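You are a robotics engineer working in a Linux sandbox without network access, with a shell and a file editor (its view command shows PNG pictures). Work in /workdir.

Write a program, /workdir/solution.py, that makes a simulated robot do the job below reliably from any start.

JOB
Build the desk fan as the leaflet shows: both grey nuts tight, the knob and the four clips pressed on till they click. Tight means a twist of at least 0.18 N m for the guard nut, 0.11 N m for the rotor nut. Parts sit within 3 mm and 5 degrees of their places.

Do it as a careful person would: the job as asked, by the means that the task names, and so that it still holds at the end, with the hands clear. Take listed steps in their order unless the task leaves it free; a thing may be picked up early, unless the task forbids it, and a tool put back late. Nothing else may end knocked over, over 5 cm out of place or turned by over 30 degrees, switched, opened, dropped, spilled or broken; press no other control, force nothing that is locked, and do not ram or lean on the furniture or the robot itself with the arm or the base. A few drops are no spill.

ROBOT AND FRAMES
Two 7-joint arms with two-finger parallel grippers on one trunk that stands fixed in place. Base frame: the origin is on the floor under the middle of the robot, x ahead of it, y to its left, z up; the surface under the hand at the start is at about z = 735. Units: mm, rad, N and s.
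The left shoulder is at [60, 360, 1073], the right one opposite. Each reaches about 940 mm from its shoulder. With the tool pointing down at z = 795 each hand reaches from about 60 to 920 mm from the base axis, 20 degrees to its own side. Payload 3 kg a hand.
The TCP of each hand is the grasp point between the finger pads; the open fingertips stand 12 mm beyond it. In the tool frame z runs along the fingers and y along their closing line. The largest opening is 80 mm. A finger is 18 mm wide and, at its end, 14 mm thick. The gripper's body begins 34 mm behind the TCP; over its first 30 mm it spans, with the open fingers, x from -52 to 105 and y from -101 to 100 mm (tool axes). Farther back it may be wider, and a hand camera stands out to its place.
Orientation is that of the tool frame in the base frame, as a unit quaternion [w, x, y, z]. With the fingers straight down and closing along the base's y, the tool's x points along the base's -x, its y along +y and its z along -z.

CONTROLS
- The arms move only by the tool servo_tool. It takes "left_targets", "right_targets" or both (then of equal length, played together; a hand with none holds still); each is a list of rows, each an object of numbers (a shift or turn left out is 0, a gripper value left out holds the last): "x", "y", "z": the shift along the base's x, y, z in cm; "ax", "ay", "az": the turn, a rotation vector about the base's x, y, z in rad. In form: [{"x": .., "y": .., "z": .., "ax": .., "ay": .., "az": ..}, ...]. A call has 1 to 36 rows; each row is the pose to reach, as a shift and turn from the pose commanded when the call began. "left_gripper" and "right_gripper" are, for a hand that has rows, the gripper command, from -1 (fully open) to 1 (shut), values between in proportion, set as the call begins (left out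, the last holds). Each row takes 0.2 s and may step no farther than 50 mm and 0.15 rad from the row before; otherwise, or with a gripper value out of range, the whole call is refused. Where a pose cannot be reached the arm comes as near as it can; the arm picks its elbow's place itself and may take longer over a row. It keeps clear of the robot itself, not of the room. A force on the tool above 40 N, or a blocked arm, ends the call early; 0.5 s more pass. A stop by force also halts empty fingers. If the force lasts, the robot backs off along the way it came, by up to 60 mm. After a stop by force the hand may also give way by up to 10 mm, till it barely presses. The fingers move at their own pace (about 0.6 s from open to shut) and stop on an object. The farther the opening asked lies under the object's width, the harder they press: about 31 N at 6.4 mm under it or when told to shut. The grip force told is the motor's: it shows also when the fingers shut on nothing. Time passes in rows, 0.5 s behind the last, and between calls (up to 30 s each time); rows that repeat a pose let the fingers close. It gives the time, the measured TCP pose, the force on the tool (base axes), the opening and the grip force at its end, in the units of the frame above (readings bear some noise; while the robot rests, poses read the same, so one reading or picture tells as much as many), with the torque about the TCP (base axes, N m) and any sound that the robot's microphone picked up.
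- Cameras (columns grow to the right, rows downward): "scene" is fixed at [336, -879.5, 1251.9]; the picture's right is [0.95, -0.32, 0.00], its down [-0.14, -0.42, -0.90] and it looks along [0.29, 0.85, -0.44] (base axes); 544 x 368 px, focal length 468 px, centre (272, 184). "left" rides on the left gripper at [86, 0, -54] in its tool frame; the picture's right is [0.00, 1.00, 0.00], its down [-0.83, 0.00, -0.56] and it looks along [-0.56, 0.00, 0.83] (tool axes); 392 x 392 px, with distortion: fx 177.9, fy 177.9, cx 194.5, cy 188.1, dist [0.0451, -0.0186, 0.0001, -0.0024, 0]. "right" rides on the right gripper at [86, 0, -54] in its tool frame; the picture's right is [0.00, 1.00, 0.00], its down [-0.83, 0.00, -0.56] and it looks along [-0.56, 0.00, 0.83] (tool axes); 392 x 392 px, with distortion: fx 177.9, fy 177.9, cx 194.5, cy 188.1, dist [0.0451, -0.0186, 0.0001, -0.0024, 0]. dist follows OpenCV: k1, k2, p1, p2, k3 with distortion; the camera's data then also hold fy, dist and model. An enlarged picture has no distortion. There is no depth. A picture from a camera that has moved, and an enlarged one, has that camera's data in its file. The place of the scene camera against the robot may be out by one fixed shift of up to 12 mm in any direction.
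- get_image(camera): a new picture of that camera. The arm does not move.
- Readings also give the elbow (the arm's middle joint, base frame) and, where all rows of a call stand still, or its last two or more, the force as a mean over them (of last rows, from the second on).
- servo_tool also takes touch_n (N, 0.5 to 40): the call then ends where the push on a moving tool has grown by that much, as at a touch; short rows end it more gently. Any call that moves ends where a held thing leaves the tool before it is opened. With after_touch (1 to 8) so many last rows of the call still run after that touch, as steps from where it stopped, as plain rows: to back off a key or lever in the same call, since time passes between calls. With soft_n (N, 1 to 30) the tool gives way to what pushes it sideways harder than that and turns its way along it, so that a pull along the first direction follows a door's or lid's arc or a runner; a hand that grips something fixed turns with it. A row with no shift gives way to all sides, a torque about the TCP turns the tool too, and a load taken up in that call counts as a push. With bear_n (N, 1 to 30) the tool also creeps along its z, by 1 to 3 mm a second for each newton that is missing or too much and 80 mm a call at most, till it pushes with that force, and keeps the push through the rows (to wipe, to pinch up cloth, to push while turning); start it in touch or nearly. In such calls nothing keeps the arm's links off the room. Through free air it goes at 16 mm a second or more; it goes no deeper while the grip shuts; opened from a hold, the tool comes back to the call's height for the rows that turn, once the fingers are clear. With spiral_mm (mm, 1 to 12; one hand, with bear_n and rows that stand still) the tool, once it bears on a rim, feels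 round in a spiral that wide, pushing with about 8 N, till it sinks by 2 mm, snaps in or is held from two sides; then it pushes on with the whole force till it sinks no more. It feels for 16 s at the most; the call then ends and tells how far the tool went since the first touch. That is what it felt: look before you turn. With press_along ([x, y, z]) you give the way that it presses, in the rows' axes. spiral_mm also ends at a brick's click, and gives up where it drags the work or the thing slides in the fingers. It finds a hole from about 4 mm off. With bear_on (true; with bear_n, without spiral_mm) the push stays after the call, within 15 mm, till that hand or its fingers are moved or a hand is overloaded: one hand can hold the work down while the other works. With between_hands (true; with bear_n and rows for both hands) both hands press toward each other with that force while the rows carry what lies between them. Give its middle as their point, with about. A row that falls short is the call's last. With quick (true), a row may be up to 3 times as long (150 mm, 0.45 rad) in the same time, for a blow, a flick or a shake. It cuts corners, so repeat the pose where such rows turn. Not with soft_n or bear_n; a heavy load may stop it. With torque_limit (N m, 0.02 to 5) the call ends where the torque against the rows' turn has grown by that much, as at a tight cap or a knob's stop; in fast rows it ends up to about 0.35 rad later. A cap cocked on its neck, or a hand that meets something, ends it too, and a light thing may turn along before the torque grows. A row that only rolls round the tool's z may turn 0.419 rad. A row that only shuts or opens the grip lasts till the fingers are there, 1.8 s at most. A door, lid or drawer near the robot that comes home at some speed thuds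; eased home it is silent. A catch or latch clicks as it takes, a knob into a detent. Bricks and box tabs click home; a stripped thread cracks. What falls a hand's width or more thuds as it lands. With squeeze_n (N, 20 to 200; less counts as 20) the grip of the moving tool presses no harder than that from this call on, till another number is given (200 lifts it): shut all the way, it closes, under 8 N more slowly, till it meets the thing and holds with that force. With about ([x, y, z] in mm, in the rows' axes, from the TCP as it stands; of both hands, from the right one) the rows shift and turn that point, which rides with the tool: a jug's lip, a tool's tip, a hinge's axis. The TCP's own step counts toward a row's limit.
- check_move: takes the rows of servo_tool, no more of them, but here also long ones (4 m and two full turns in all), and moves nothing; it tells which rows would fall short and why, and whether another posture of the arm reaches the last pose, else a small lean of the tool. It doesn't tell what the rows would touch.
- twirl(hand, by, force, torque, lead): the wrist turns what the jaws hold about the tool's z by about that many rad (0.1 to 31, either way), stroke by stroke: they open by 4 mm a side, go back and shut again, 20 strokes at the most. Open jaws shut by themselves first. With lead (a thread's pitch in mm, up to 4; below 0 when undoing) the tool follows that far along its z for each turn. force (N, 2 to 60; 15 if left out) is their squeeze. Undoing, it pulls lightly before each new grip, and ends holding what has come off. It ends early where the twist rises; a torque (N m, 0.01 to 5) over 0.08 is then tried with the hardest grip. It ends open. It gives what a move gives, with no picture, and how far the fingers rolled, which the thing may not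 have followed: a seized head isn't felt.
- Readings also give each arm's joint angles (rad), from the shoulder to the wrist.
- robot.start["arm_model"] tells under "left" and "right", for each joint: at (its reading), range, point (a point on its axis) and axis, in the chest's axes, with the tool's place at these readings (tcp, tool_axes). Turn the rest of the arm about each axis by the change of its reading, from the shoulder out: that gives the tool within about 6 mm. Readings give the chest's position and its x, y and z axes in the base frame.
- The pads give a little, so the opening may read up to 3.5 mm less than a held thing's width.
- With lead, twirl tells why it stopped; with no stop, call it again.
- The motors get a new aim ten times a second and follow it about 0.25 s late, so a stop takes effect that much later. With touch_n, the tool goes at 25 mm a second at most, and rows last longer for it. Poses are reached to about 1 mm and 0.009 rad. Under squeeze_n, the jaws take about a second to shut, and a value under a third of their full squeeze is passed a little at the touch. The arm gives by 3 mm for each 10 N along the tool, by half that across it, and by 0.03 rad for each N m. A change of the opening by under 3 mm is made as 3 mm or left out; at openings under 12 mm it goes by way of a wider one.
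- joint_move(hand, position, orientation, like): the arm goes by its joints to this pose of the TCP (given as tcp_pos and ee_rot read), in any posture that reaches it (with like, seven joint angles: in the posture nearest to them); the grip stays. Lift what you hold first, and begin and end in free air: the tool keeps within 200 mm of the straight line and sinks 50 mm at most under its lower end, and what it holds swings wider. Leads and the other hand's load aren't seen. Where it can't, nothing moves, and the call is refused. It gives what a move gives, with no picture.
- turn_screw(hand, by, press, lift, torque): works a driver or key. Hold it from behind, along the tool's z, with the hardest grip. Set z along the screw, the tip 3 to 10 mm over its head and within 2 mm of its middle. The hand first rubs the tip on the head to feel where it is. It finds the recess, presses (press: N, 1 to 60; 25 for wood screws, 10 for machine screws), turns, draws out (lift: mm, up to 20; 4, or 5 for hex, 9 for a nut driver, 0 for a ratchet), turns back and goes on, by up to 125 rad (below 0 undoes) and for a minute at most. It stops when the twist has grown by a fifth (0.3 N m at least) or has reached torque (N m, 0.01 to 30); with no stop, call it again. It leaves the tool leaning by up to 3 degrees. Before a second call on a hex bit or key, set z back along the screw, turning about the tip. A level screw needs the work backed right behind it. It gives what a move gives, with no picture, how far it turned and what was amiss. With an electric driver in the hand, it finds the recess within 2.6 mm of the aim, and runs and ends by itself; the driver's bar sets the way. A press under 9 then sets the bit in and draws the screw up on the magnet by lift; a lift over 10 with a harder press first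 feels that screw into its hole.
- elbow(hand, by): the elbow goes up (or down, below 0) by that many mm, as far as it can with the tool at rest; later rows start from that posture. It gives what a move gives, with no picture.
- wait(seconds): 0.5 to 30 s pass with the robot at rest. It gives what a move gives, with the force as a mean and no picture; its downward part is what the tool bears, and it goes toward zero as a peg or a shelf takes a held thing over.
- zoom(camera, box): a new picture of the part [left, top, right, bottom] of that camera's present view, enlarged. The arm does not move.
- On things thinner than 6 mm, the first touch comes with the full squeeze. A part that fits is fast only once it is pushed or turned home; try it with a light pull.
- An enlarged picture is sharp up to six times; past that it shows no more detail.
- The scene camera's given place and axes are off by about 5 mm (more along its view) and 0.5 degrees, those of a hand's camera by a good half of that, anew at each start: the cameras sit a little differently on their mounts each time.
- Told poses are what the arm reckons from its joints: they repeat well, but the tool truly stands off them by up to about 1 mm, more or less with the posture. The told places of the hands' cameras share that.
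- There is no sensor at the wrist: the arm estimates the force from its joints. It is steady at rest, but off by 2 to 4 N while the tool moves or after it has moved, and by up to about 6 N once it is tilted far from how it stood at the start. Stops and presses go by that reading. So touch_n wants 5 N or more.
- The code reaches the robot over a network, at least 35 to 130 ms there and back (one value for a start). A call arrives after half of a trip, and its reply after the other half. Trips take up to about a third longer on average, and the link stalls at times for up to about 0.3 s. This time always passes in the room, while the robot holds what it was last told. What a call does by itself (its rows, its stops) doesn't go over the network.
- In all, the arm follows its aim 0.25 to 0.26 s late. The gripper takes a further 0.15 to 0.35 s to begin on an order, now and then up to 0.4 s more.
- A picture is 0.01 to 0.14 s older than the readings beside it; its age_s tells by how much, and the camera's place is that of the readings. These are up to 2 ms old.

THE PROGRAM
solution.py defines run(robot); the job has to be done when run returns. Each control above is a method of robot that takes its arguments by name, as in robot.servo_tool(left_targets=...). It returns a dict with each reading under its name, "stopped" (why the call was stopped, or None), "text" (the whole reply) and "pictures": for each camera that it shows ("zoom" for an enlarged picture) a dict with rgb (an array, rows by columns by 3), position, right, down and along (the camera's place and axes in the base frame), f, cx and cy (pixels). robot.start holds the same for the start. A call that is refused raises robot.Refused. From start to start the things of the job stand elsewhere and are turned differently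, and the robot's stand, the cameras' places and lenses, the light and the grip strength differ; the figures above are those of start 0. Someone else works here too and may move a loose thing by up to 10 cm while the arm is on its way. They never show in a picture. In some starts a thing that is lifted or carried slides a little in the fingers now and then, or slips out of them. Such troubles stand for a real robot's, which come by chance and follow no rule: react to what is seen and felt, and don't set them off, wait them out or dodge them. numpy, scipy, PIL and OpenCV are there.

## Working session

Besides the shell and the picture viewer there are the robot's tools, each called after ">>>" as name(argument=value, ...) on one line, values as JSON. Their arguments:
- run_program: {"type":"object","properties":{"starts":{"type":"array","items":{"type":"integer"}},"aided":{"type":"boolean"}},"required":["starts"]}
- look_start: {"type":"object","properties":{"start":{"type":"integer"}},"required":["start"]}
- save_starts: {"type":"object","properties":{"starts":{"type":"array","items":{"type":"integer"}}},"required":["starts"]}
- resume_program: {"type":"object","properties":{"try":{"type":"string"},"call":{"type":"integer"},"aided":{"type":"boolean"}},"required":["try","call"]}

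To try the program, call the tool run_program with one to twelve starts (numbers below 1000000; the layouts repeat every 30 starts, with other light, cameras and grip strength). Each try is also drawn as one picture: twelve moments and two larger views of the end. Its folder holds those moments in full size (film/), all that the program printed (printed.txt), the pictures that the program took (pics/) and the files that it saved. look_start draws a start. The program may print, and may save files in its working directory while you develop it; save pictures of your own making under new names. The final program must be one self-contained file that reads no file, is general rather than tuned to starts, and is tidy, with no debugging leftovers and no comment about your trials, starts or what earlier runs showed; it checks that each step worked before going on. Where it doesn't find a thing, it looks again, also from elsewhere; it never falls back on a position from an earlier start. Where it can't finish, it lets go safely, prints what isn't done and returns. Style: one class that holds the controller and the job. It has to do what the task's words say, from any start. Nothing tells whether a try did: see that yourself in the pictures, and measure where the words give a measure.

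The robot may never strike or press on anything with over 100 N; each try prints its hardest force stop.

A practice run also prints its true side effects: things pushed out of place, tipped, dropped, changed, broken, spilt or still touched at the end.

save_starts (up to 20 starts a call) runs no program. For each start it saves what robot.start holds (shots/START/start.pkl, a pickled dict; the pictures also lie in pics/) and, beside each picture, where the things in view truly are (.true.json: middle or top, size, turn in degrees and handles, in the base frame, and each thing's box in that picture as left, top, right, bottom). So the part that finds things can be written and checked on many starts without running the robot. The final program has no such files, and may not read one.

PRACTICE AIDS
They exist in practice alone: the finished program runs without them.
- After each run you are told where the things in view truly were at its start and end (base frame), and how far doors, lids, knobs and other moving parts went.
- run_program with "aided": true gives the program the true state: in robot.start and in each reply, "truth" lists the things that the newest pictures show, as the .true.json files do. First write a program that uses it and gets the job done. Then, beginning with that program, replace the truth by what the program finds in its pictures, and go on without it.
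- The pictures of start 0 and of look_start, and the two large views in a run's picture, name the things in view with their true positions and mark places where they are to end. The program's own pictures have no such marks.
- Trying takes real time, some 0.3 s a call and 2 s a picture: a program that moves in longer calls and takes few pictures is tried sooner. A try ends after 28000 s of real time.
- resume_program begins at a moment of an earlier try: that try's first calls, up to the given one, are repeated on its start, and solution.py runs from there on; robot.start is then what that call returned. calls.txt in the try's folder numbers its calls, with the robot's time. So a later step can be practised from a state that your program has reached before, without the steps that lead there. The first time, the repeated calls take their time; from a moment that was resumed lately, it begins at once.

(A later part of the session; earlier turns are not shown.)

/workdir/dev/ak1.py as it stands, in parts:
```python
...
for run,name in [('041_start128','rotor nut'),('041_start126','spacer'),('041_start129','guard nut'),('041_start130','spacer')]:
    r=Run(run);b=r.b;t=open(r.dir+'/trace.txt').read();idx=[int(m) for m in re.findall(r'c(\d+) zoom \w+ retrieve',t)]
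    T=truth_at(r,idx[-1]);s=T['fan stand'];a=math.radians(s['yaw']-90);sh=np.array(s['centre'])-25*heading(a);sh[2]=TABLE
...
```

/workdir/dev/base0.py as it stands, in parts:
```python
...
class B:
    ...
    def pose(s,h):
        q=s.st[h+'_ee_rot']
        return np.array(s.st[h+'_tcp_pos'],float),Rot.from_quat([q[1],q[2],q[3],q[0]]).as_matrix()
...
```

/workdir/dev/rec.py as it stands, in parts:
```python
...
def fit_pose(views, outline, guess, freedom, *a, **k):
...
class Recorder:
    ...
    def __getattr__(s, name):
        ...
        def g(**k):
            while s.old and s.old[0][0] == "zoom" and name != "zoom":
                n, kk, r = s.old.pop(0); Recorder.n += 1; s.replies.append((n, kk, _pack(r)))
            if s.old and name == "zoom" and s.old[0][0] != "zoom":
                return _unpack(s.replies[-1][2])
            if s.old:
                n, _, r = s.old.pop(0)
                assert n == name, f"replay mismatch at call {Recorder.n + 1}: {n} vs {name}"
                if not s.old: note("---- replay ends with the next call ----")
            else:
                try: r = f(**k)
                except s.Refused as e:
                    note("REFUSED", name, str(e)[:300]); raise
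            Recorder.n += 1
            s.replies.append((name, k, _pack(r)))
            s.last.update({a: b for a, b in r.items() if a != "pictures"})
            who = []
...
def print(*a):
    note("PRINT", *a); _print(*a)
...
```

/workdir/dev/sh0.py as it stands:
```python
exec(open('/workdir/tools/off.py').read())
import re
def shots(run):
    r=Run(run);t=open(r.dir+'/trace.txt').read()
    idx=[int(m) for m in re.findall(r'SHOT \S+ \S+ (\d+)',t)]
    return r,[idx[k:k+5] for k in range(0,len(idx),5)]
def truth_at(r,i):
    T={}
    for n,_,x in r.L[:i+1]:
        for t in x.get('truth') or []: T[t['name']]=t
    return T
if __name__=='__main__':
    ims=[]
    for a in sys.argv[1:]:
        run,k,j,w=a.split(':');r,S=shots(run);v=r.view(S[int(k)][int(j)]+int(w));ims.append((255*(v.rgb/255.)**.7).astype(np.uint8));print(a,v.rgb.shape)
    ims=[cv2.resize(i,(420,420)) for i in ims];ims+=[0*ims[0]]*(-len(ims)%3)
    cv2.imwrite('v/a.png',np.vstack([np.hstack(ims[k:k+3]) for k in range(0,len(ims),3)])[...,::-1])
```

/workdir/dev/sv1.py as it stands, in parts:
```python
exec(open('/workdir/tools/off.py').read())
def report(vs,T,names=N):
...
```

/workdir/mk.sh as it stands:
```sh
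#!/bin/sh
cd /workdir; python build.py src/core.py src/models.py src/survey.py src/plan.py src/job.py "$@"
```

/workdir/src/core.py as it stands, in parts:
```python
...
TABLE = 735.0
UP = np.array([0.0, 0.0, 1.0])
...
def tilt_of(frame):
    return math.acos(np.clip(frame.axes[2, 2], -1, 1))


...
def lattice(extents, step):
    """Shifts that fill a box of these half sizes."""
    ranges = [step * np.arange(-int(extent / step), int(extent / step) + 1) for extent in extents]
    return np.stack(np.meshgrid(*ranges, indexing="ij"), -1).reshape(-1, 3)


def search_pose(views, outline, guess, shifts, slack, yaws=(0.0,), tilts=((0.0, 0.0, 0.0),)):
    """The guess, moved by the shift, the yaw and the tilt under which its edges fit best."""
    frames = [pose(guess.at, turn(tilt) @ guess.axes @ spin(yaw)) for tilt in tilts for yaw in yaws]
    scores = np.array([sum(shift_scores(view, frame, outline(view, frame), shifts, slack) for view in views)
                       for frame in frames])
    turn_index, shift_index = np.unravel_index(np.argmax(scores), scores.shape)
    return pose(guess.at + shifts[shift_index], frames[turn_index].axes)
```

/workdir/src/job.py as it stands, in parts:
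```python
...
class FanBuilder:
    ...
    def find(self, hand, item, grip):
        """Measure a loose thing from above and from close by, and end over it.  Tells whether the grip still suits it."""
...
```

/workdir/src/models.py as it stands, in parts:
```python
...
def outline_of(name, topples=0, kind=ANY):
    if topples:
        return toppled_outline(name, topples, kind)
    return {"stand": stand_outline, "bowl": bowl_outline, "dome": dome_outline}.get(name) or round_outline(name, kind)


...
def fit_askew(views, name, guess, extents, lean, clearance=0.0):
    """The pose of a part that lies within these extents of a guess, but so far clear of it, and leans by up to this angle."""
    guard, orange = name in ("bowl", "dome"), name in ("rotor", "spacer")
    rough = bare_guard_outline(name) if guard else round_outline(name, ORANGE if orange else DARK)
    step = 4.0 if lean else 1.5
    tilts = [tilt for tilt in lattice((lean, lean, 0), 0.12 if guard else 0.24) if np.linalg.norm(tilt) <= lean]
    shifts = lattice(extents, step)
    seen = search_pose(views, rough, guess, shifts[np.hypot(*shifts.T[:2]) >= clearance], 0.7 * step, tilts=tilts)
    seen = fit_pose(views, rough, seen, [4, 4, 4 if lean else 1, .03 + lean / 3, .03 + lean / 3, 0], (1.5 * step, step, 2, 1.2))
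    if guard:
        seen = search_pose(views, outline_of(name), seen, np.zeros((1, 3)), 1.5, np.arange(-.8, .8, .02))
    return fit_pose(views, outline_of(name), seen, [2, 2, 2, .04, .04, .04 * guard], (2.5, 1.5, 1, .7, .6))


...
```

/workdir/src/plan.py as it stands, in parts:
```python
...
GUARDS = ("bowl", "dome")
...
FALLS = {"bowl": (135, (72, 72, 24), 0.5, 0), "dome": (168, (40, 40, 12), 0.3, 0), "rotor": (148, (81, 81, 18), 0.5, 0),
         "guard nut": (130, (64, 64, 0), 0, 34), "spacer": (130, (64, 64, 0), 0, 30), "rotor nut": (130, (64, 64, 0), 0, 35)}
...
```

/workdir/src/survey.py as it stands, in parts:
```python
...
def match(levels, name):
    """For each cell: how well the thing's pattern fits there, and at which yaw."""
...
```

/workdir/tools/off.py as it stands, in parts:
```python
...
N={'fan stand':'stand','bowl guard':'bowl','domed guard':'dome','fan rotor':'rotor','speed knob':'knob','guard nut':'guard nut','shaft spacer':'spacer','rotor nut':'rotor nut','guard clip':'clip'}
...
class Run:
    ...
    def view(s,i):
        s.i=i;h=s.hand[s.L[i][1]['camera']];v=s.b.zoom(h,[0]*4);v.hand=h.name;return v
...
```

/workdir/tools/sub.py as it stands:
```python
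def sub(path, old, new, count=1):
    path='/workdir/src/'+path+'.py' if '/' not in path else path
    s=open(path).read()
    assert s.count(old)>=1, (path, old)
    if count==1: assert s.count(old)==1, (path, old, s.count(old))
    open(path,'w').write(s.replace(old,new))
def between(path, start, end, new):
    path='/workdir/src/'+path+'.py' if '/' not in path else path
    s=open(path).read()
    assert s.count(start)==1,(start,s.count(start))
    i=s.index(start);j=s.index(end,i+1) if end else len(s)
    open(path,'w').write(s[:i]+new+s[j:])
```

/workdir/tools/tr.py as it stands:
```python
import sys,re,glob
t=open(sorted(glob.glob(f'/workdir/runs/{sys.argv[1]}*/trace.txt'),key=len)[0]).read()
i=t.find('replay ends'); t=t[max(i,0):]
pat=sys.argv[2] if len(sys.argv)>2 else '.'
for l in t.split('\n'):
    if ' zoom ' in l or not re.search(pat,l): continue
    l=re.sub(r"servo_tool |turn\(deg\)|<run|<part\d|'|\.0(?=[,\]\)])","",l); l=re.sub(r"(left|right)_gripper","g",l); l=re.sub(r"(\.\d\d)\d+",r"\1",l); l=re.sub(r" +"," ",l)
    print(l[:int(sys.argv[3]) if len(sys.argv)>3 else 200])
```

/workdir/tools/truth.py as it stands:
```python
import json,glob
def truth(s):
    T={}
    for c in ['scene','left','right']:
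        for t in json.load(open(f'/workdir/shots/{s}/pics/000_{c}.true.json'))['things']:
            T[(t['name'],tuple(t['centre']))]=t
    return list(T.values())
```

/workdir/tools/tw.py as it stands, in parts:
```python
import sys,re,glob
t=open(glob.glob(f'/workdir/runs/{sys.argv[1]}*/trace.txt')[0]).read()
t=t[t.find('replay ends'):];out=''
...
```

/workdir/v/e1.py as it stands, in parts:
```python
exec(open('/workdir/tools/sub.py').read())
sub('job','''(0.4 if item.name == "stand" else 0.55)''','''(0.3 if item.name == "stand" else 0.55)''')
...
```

```bash
cd /workdir && python tools/tr.py 057_start1051 'fit[0-9]|PRINT|SURVEY|HEIGHT|STEP|TRUE dome' 200 | awk '/STEP fit clip 0/{exit} 1'
```

```text
 TRUE domed guard [355 99 917] yaw -84 tilt 0
 fit147 height_on_fan<height_on_fan dome at [354.25 99.75 893.2 ] moved [ 0.01 0.11 -0.3 ] [0.26 0.07 0.49] support 0.55
 fit148 height_on_fan<height_on_fan dome at [354.19 99.49 893.94] moved [-0.07 -0.26 0.74] [ 0.12 -0.01 0.01] support 0.44
 HEIGHT dome None
PRINT Setback at 822 s: the dome isnt on the fan.
SURVEY [(stand, 354, 99), (dome, 635, -622), (clip, 787, -322), (clip, 795, -72), (clip, 487, 0), (clip, 700, -290)]
 fit149 inspect<whereabouts dome at [354.11 99.45 893.84] moved [-0.14 -0.2 -0.16] [ 0. -0. 0.1] support 0.64
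 fit150 height_on_fan<height_on_fan dome at [354.03 99.58 893.55] moved [-0.08 0.13 -0.45] [-0.21 0.34 -0.11] support 0.55
 fit151 height_on_fan<height_on_fan dome at [354.31 99.4 893.77] moved [ 0.28 -0.18 0.22] [-0.58 0.03 -0.22] support 0.39
 HEIGHT dome None
 fit152 fit_askew<retrieve dome at [353.16 101.62 894.43] moved [-1.08 -2.03 -0.57] [-3.92 0.65 -0. ] support 0.71
 fit153 fit_askew<retrieve dome at [352.87 101.16 894.05] moved [-0.29 -0.46 -0.38] [-1.07 0.67 -0.68] support 0.70
 fit154 measure<find at [352.45 101.7 894.2 ] moved [-0.42 0.54 0.15] [ 0.71 1.39 -0.5 ] support 0.70
 fit155 measure<find at [352.62 101.61 895.5 ] moved [ 0.17 -0.09 1.29] [ 0.01 0.94 -0.11] support 0.50
PRINT Setback at 953 s: the dome isnt where it was.
SURVEY [(stand, 354, 99), (dome, 635, -622), (clip, 795, -72), (clip, 487, 0), (clip, 787, -322), (clip, 697, -290)]
 fit156 inspect<whereabouts dome at [354.93 99.17 894.01] moved [-0.12 0.32 0.01] [0. 0. 0.01] support 0.63
 fit157 height_on_fan<height_on_fan dome at [355.39 99.18 895.16] moved [0.46 0.01 0.16] [-0.06 0.05 0.34] support 0.49
 fit158 height_on_fan<height_on_fan dome at [355.52 99.36 895.25] moved [0.12 0.18 0.09] [-0.22 -0.27 -0.02] support 0.34
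 HEIGHT dome None
 fit159 fit_askew<retrieve dome at [353.4 97.67 895.96] moved [-0.85 -1.98 -3.04] [-3.55 -0.72 -0. ] support 0.59
 fit160 fit_askew<retrieve dome at [352.81 97.44 895.77] moved [-0.59 -0.23 -0.18] [0.92 2.37 0.07] support 0.64
 fit161 measure<find at [352.43 96.87 894.93] moved [-0.38 -0.57 -0.84] [-0.47 0.84 -0.38] support 0.70
 fit162 measure<find at [351.6 96.26 896.42] moved [-0.83 -0.61 1.49] [-1.13 -0.17 -0.61] support 0.51
PRINT Setback at 1046 s: the dome isnt where it was.
SURVEY [(stand, 354, 99), (dome, 635, -620), (clip, 787, -322), (clip, 487, 0), (clip, 795, -72), (clip, 697, -290)]
 fit163 inspect<whereabouts dome at [354.29 99.27 893.56] moved [ 0.04 0.42 -0.44] [-0. 0. 0.19] support 0.66
 fit164 height_on_fan<height_on_fan dome at [354.42 99.38 893.42] moved [ 0.13 0.12 -0.58] [-0.08 0.01 -0.31] support 0.58
 fit165 height_on_fan<height_on_fan dome at [354.56 99.5 894.1 ] moved [0.14 0.12 0.68] [-0.52 0.05 0.05] support 0.42
 HEIGHT dome None
 fit166 fit_askew<retrieve dome at [353.25 101.6 894.87] moved [-0.99 -2.04 -0.13] [-4.01 0.67 -0. ] support 0.66
 fit167 fit_askew<retrieve dome at [353.93 99.6 894.88] moved [ 0.68 -2. 0.01] [-2.87 -0.56 -0.6 ] support 0.87
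 fit168 measure<find at [354.74 98.61 895.07] moved [ 0.82 -1. 0.19] [-0.16 -0.24 -0.21] support 0.90
 fit169 measure<find at [354.56 98.74 894.67] moved [-0.19 0.13 -0.4 ] [ 0.06 0.38 -0.01] support 0.71
 fit170 measure<find at [354.58 98.67 894.73] moved [-0.16 0.07 -0.35] [ 0.09 0.31 -0.01] support 0.77
 TRUE domed guard [355 99 942] yaw -84 tilt 0 rel [-0.2 -0.31 28.1 ]
 fit171 see_held<see_held dome at [354.56 98.32 919.44] moved [-0.11 0.09 -0.27] [-0.1 0.28 -0.08] support 0.61
PRINT Setback at 1159 s: the dome lay amiss on the fan.
 TRUE domed guard [620 200 758] yaw 0 tilt 0
SURVEY [(stand, 354, 99), (dome, 620, 200), (clip, 487, 0), (clip, 700, -290), (clip, 787, -322), (clip, 795, -72)]
 fit172 measure_fan<measure_pegs at [354.15 99.63 735. ] moved [-0.09 -0.01 -0. ] [-0. -0. 0.] support 0.89
 fit173 measure_pegs<fit at [353.2 99.32 859.46] moved [-0.95 -0.31 -0.54] [-0. 0. -0.02] support 0.88
 fit174 measure<measure_guard at [620.63 199.77 735.9 ] moved [-0.37 -0.23 0.9 ] [-0. -0. 0.31] support 0.87
 fit175 measure<find at [620.74 199.95 735.65] moved [0.1 0.18 0.65] [ 0. -0. -0.02] support 0.73
 fit176 measure<find at [620.7 199.88 735.75] moved [0.06 0.11 0.75] [-0. -0. -0.02] support 0.75
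 TRUE domed guard [621 200 784] yaw 0 tilt 0 rel [ 0.05 0.49 26.5 ]
 fit177 see_held<see_held dome at [620.73 199.81 760.99] moved [-0.18 -0.07 0.48] [-0.59 0.07 0.11] support 0.67
 TRUE domed guard [620 200 908] yaw 0 tilt 0 rel [-0.09 -0.04 27.3 ]
 fit178 see_held<see_held dome at [620.19 200.22 886.09] moved [ 0.05 -0.03 0.17] [ 0.12 -0.13 -0. ] support 0.63
 TRUE domed guard [355 99 965] yaw -3 tilt 0 rel [-0.81 0.2 27.1 ]
 fit179 see_held<see_held dome at [354.98 99.5 942.69] moved [ 0.23 -0.01 -0.1 ] [ 0.26 -0.21 0.04] support 0.70
 TRUE domed guard [354 99 947] yaw -3 tilt 1 rel [-0.49 -0.41 26.7 ]
 fit180 see_held<see_held dome at [354.1 99.28 924.33] moved [-0.22 -0.08 -0.15] [-0.28 0.34 0.06] support 0.67
 TRUE domed guard [355 99 917] yaw -3 tilt 0
 fit181 height_on_fan<height_on_fan dome at [354.93 99.36 895.02] moved [ 0.78 -0.27 -0.48] [-0.13 -0.05 0.11] support 0.73
 fit182 height_on_fan<height_on_fan dome at [355.1 99.24 895.04] moved [ 0.17 -0.13 0.02] [0.05 0.11 0.04] support 0.71
 HEIGHT dome 1.02
```

```bash
cd /workdir && cat > dev/ak2.py <<'E'
exec(open('/workdir/tools/off.py').read())
import re,os
for d in sorted(glob.glob('/workdir/runs/0[45]*/replies.0')):
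    name=d.split('/')[-2]
    t=open(os.path.dirname(d)+'/trace.txt').read()
    if 'fit_askew<retrieve' not in t: continue
    L=t[max(0,t.find('replay ends')):].split('\n');ev=[];z=[];st=None
    for l in L:
        m=re.match(r"SURVEY \[\('stand', (-?\d+), (-?\d+)",l)
        if m: st=np.array([int(m[1]),int(m[2]),TABLE])
        m=re.match(r'c(\d+) zoom \w+ retrieve',l)
        if m: z.append(int(m[1]))
        m=re.match(r'  fit\d+ fit_askew<retrieve (.*?) at',l)
        if m and z: ev.append((m[1],st,z));z=[]
    if not ev: continue
    R=Run(name)
    for nm,st,z in ev:
        T=[t for i in z for t in R.L[i][2].get('truth') or [] if N.get(t['name'])==nm]
        vs=[R.view(i) for i in z];zz,ext,*lim=FALLS[nm]
        s=fit_askew(vs,nm,pose(st+zz*UP),ext,*lim);o=[]
        for k in range(3):
            o.append(f"{s.at} t{math.degrees(tilt_of(s)):.1f} s{s.support:.2f}")
            s=fit_pose(vs,outline_of(nm),s,[2,2,2,.04,.04,.04*(nm in GUARDS)],(4,2.5,1.5,1,.7,.6))
        print(name,nm,T and (T[0]['centre'],T[0]['tilt']),*o,sep=' | ')
E
time python dev/ak2.py
```

```text
041_start123 | rotor | ([389.0, -6.0, 915.0], 26) | [394.35  -9.13 902.02] t22.7 s0.74 | [394.39  -8.85 902.26] t23.4 s0.75 | [394.44  -8.61 902.49] t24.0 s0.76
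041_start125 | bowl | ([377.0, -126.0, 767.0], 10) | [382.36 -30.1  854.72] t26.0 s0.30 | [381.94 -30.31 854.55] t26.4 s0.30 | [381.79 -30.4  854.61] t26.7 s0.30
041_start125 | guard nut | ([393.0, -85.0, 751.0], 29) | [454.74  55.4  864.56] t0.7 s0.44 | [454.75  55.48 864.42] t1.1 s0.43 | [454.75  55.51 864.39] t1.6 s0.43
041_start125 | guard nut | ([393.0, -85.0, 751.0], 29) | [444.99  53.6  864.65] t0.6 s0.41 | [444.91  53.52 864.66] t0.8 s0.40 | [443.8   53.07 864.51] t0.7 s0.42
041_start125 | guard nut | ([393.0, -85.0, 751.0], 29) | [444.76  54.84 867.35] t0.7 s0.43 | [444.63  54.57 868.17] t1.0 s0.48 | [444.64  54.31 868.64] t1.1 s0.50
041_start125 | guard nut | ([393.0, -85.0, 751.0], 29) | [436.69  55.12 865.07] t1.1 s0.43 | [436.61  54.93 865.  ] t1.5 s0.44 | [436.64  54.88 864.96] t1.8 s0.43
041_start125 | guard nut | ([393.0, -85.0, 751.0], 29) | [478.58 -10.37 865.61] t0.4 s0.41 | [478.57 -10.41 865.83] t0.6 s0.42 | [478.54 -10.42 865.94] t0.9 s0.43
041_start126 | spacer | ([381.0, 38.0, 870.0], 174) | [381.57  38.12 865.51] t1.4 s0.87 | [381.5   38.22 865.48] t2.5 s0.87 | [381.45  38.3  865.46] t3.3 s0.88
041_start126 | spacer | ([381.0, 38.0, 870.0], 174) | [381.63  38.12 865.44] t1.9 s0.90 | [381.56  38.2  865.42] t3.0 s0.90 | [381.5   38.26 865.43] t3.8 s0.89
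041_start126 | spacer | ([381.0, 38.0, 870.0], 174) | [381.55  37.99 865.44] t1.6 s0.91 | [381.47  38.07 865.41] t2.7 s0.90 | [381.42  38.14 865.39] t3.5 s0.90
041_start126 | spacer | ([381.0, 38.0, 870.0], 174) | [381.77  38.19 865.08] t1.1 s0.88 | [381.72  38.28 865.  ] t2.1 s0.90 | [381.65  38.36 864.98] t2.9 s0.89
041_start126 | spacer | ([381.0, 38.0, 870.0], 174) | [381.69  38.14 865.06] t1.1 s0.89 | [381.65  38.23 865.01] t2.0 s0.89 | [381.6   38.31 864.97] t2.8 s0.90
041_start127 | rotor | ([404.0, -63.0, 903.0], 17) | [400.51 -68.55 893.01] t17.6 s0.83 | [400.54 -68.62 892.99] t17.8 s0.84 | [400.55 -68.66 893.  ] t17.9 s0.84
041_start127 | rotor | ([404.0, -63.0, 903.0], 17) | [400.84 -68.48 892.78] t17.7 s0.81 | [400.88 -68.54 892.77] t17.8 s0.82 | [400.9  -68.58 892.76] t17.9 s0.82
041_start127 | rotor | ([404.0, -63.0, 903.0], 17) | [400.45 -68.26 892.6 ] t16.5 s0.84 | [400.51 -68.33 892.52] t16.5 s0.85 | [400.55 -68.36 892.5 ] t16.6 s0.85
041_start127 | rotor | ([404.0, -63.0, 903.0], 17) | [400.63 -68.55 892.54] t17.5 s0.83 | [400.67 -68.6  892.54] t17.7 s0.83 | [400.7  -68.64 892.55] t17.8 s0.83
041_start127 | rotor | ([404.0, -63.0, 903.0], 17) | [400.17 -68.14 892.81] t17.0 s0.81 | [400.2  -68.23 892.78] t17.2 s0.81 | [400.22 -68.28 892.79] t17.3 s0.81
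041_start128 | bowl | ([318.0, -68.0, 767.0], 10) | [421.1    0.17 862.65] t30.1 s0.29 | [421.26   0.24 862.85] t30.2 s0.29 | [421.28   0.37 863.18] t30.3 s0.29
041_start128 | bowl | ([318.0, -68.0, 767.0], 10) | [420.99  -0.74 861.91] t31.1 s0.30 | [421.03  -0.89 861.57] t31.4 s0.31 | [421.13  -0.85 861.47] t31.8 s0.30
041_start128 | rotor nut | ([388.0, 47.0, 878.0], 147) | [441.41  39.06 864.38] t0.5 s0.45 | [441.77  38.92 863.29] t0.7 s0.47 | [441.88  38.96 862.85] t0.9 s0.47
041_start128 | rotor nut | ([396.0, 38.0, 873.0], 174) | [459.84 -62.03 865.04] t0.8 s0.48 | [459.83 -61.96 865.06] t1.2 s0.48 | [459.94 -61.99 865.04] t1.5 s0.47
041_start128 | rotor nut | ([396.0, 38.0, 873.0], 174) | [460.19 -61.85 864.37] t0.7 s0.49 | [460.32 -61.85 864.18] t1.0 s0.49 | [460.36 -61.86 864.16] t1.3 s0.49
041_start128 | rotor nut | ([396.0, 38.0, 873.0], 174) | [481.95  37.06 864.64] t0.4 s0.44 | [481.88  37.08 864.66] t0.7 s0.44 | [481.81  37.07 864.69] t0.9 s0.44
041_start128 | rotor nut | ([396.0, 38.0, 873.0], 174) | [394.08  37.66 868.02] t1.0 s0.69 | [393.94  37.74 868.5 ] t1.5 s0.70 | [393.91  37.81 868.61] t1.8 s0.70
041_start129 | guard nut | ([311.0, -23.0, 871.0], 177) | [311.44 -22.05 864.56] t1.1 s0.73 | [311.4  -22.02 864.58] t1.7 s0.75 | [311.37 -22.   864.59] t2.1 s0.75
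041_start129 | guard nut | ([311.0, -23.0, 871.0], 177) | [311.14 -22.2  864.91] t1.0 s0.77 | [311.07 -22.2  864.94] t1.7 s0.76 | [310.99 -22.19 864.97] t2.4 s0.75
041_start129 | guard nut | ([311.0, -23.0, 871.0], 177) | [311.08 -21.99 865.49] t0.9 s0.72 | [311.03 -21.96 865.51] t1.5 s0.73 | [310.97 -21.95 865.51] t2.1 s0.74
041_start129 | guard nut | ([311.0, -23.0, 871.0], 177) | [311.13 -21.72 864.98] t1.8 s0.74 | [311.07 -21.65 865.08] t2.5 s0.75 | [311.01 -21.63 865.12] t3.1 s0.75
041_start129 | guard nut | ([311.0, -23.0, 871.0], 177) | [311.25 -22.   864.66] t1.4 s0.74 | [311.19 -21.97 864.67] t2.1 s0.73 | [311.13 -21.97 864.69] t2.6 s0.74
041_start130 | spacer | ([327.0, -246.0, 869.0], 6) | [ 326.74 -246.63  864.67] t0.9 s0.89 | [ 326.7  -246.67  864.63] t1.5 s0.89 | [ 326.67 -246.7   864.62] t1.9 s0.89
041_start130 | spacer | ([327.0, -246.0, 869.0], 6) | [ 326.81 -246.41  864.71] t1.1 s0.91 | [ 326.78 -246.46  864.69] t1.7 s0.91 | [ 326.76 -246.49  864.68] t2.2 s0.91
041_start130 | spacer | ([327.0, -246.0, 869.0], 6) | [ 326.93 -246.57  864.38] t1.1 s0.92 | [ 326.89 -246.62  864.33] t1.7 s0.92 | [ 326.86 -246.65  864.34] t2.2 s0.93
041_start130 | spacer | ([327.0, -246.0, 869.0], 6) | [ 327.   -246.76  863.94] t0.5 s0.86 | [ 326.98 -246.81  863.86] t0.8 s0.88 | [ 326.96 -246.83  863.86] t1.1 s0.86
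041_start130 | spacer | ([327.0, -246.0, 869.0], 6) | [ 326.91 -246.6   864.43] t1.4 s0.92 | [ 326.87 -246.65  864.39] t2.2 s0.93 | [ 326.83 -246.68  864.39] t2.7 s0.92
044_start1031 | dome | ([457.0, -128.0, 758.0], 0) | [403.43  57.01 889.92] t3.1 s0.41 | [403.62  57.18 890.81] t3.0 s0.42 | [404.19  57.88 891.16] t2.4 s0.46
044_start1031 | dome | ([457.0, -128.0, 758.0], 0) | [403.03  57.04 888.41] t5.1 s0.42 | [403.15  57.   888.22] t5.1 s0.44 | [403.16  56.93 888.17] t5.1 s0.44
044_start1031 | dome | ([457.0, -128.0, 758.0], 0) | [402.33  55.75 890.44] t5.0 s0.47 | [402.31  55.99 891.43] t5.4 s0.45 | [402.31  56.09 891.79] t5.5 s0.46
057_start1051 | dome | ([355.0, 99.0, 917.0], 0) | [352.79 101.21 894.03] t2.3 s0.72 | [352.78 101.16 893.99] t2.3 s0.72 | [352.78 101.17 893.99] t2.3 s0.72
057_start1051 | dome | ([355.0, 99.0, 917.0], 0) | [354.37  99.29 895.35] t0.1 s0.87 | [354.39  99.26 895.33] t0.1 s0.87 | [354.39  99.26 895.33] t0.1 s0.87
057_start1051 | dome | ([355.0, 99.0, 917.0], 0) | [353.87 101.27 894.53] t2.4 s0.64 | [353.95  99.58 894.88] t0.1 s0.88 | [353.94  99.53 894.9 ] t0.1 s0.88
real	3m10.113s
user	3m2.886s
sys	0m20.443s
```

```bash
cd /workdir && python - <<'E'
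exec(open('tools/sub.py').read())
sub('models','''1.5, np.arange(-.8, .8, .02))
''','''1.5, np.arange(-.8, .8, .02))
        seen = search_pose(views, outline_of(name), seen, lattice((4, 4, 0), 1.0), 1.0, tilts=lattice((.06, .06, 0), .03))
''')
E
sed -i "s#runs/0\[45\]\*/replies.0#runs/'+sys.argv[1]+'/replies.0#; s/for k in range(3):/for k in range(1):/" dev/ak2.py && python dev/ak2.py '057*'; python dev/ak2.py '044*'; python dev/ak2.py '041_start128' | head -2; head -30 dev/ak1.py
```

```text
057_start1051 | dome | ([355.0, 99.0, 917.0], 0) | [354.06  99.54 894.38] t0.3 s0.90
057_start1051 | dome | ([355.0, 99.0, 917.0], 0) | [354.39  99.26 895.33] t0.1 s0.87
057_start1051 | dome | ([355.0, 99.0, 917.0], 0) | [353.95  99.53 894.89] t0.1 s0.88
044_start1031 | dome | ([457.0, -128.0, 758.0], 0) | [404.53  57.4  890.36] t1.8 s0.45
044_start1031 | dome | ([457.0, -128.0, 758.0], 0) | [404.43  57.98 890.22] t2.8 s0.46
044_start1031 | dome | ([457.0, -128.0, 758.0], 0) | [404.59  57.33 890.71] t0.8 s0.47
041_start128 | bowl | ([318.0, -68.0, 767.0], 10) | [421.44   0.41 861.97] t31.5 s0.31
041_start128 | bowl | ([318.0, -68.0, 767.0], 10) | [420.86  -0.51 862.15] t31.9 s0.29
__name__='x';exec(open('/workdir/dev/sh0.py').read())
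NN={v:k for k,v in N.items()}
for run,name in [('041_start128','rotor nut'),('041_start126','spacer'),('041_start129','guard nut'),('041_start130','spacer')]:
    r=Run(run);b=r.b;t=open(r.dir+'/trace.txt').read();idx=[int(m) for m in re.findall(r'c(\d+) zoom \w+ retrieve',t)]
    T=truth_at(r,idx[-1]);s=T['fan stand'];a=math.radians(s['yaw']-90);sh=np.array(s['centre'])-25*heading(a);sh[2]=TABLE
    z,*rest=FALLS[name]
    for k in range(0,len(idx),2):
        seen=fit_askew([r.view(i) for i in idx[k:k+2]],name,pose(sh+z*UP),*rest);print(run,name,'%.2f'%seen.support,seen.at,T[NN[name]]['centre'],T[NN[name]]['tilt'])
    b.stand=thing('stand',pose(sh,spin(a)));b.fitted=[(n,0) for n in('knob','bowl','guard nut','spacer')[:{'guard nut':2,'spacer':3}.get(name,4)]]
    item=thing(name,seen);b.loose=[item]
    for berth in (WIDE_BERTH,CLOSE_BERTH):
        c,h,g=b.plan_grip(item,ANY_LEAN,(0.0,*CANTS.get(name,())) if berth<5 else (0.,),berth);st=stance_of(h,chain(item,g));print('  ',berth,c,h.name,st,b.gaps(h,st[None],opening_for(name),item)[:2])
```

```bash
cd /workdir && cat dev/ak0.py | head -30; grep -ln "fit_askew\|measure_guard" dev/*.py
```

```text
__name__='x';exec(open('/workdir/dev/sh0.py').read())
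AMISS={"bowl": (135, (72,72,24), .5), "dome": (168, (40,40,12), .3), "rotor": (145, (60,60,15), .5)}
NN={v:k for k,v in N.items()}
ims=[]
def show(views,name,seen):
    for v in views[:2]:
        im=(255*(v.rgb/255.)**.7).astype(np.uint8).copy();px,_=edge_pixels(v,seen,outline_of(name)(v,seen))
        for p in px: cv2.circle(im,tuple(np.round(p*16).astype(int)),14,(255,0,0),-1,cv2.LINE_AA,4)
        ims.append(cv2.resize(im,(320,320)))
for run,k,name,w in [('040_start112',1,'spacer',1),('040_start112',1,'guard nut',1),('040_start121',1,'spacer',1),('040_start121',1,'guard nut',1),('040_start118',0,'guard nut',1),('040_start116',0,'rotor nut',1),('040_start122',0,'rotor nut',1),('040_start118',3,'rotor',1),('040_start118',3,'spacer',1),('040_start113',0,'rotor nut',1),('040_start115',1,'spacer',1),('040_start115',1,'guard nut',1),('040_start115',1,'rotor',1),('040_start113',1,'dome',0),('040_start120',0,'bowl',0),('040_start114',0,'bowl',2),('040_start117',0,'bowl',2),('040_start111',0,'bowl',2)]:
    r,S=shots(run);T=truth_at(r,S[k][-1]+1);t=T['fan stand'];sh=np.array(t['centre'])-25*heading(math.radians(t['yaw']-90));sh[2]=TABLE
    z,ext,lean=AMISS.get(name,(130,(64,64,0),0));guess=pose(sh+z*UP);tt=T[NN[name]]
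    if w==2: views=[r.view(S[k][0])];guess=pose([*tt['centre'][:2],TABLE+8]);ext=(12,12,8);lean=.3
    else: views=[r.view(S[k][j]+w) for j in (1,2)]
    t0=time.time();seen=fit_askew(views,name,guess,ext,lean)
    c=place(seen,[0,0,top_of(name)/2])
    print(run,name,'sup %.2f'%seen.support,c,'tilt %.0f'%math.degrees(tilt_of(seen)),'| true',tt['centre'],tt['tilt'],'%.1fs'%(time.time()-t0),flush=True)
    if seen.support>.5 and name in('rotor','bowl'): show(views,name,seen)
r=Run('039_start108');idx=r.surveys()[2];vs=[r.view(i) for i in idx];T=truth_at(r,idx[-1]);c=np.array([426,2,TABLE+135.])
vs=sorted(vs,key=lambda v:np.abs(project(v,c)-196).max())[:2];print([v.at for v in vs])
t0=time.time();seen=fit_askew(vs,'bowl',pose(c),*AMISS['bowl'][1:]);print('108',seen.support,place(seen,[0,0,25]),math.degrees(tilt_of(seen)),T['bowl guard']['centre'],T['bowl guard']['tilt'],time.time()-t0);show(vs,'bowl',seen)
ims+=[0*ims[0]]*(-len(ims)%4);cv2.imwrite('v/a.png',np.vstack([np.hstack(ims[k:k+4]) for k in range(0,len(ims),4)])[...,::-1])
dev/ak0.py
dev/ak1.py
dev/ak2.py
dev/dome3.py
```

```bash
cd /workdir && sed -e "s/^for run,k,name,w in \[.*('040_start113',1,'dome',0)/for run,k,name,w in [('040_start113',1,'dome',0)/" dev/ak0.py > /tmp/ak0.py && python /tmp/ak0.py 2>&1 | tail -8
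```

```text
040_start113 dome sup 0.51 [347.06  66.12 914.6 ] tilt 1 | true [436.0, -78.0, 760.0] 176 2.0s
040_start120 bowl sup 0.30 [378.53 -72.74 890.59] tilt 16 | true [518.0, -12.0, 760.0] 0 30.9s
040_start114 bowl sup 0.97 [ 355.42 -207.39  768.55] tilt 11 | true [355.0, -207.0, 766.0] 9 0.3s
040_start117 bowl sup 0.93 [484.63  97.78 764.84] tilt 4 | true [486.0, 99.0, 762.0] 3 0.3s
040_start111 bowl sup 0.97 [ 302.19 -267.99  759.96] tilt 0 | true [303.0, -269.0, 760.0] 0 0.5s
[array([ 312.17,  199.69, 1117.72]), array([ 311.65, -203.28, 1117.6 ])]
108 0.6783042394014963 [444.75   8.47 892.62] 22.691857252632577 [445.0, 10.0, 892.0] 24 27.428723096847534
```

```bash
cd /workdir && rm -rf src_058 && cp -r src src_058 && ./mk.sh && cp solution.py v/final_058.py && ./mk.sh dev/rec.py && md5sum solution.py v/final_058.py
```

```text
built
built
2552663c8ecfc7b8bbe5c892c6b514b5  solution.py
ace8907fa73d4b616651d493182bb400  v/final_058.py
```

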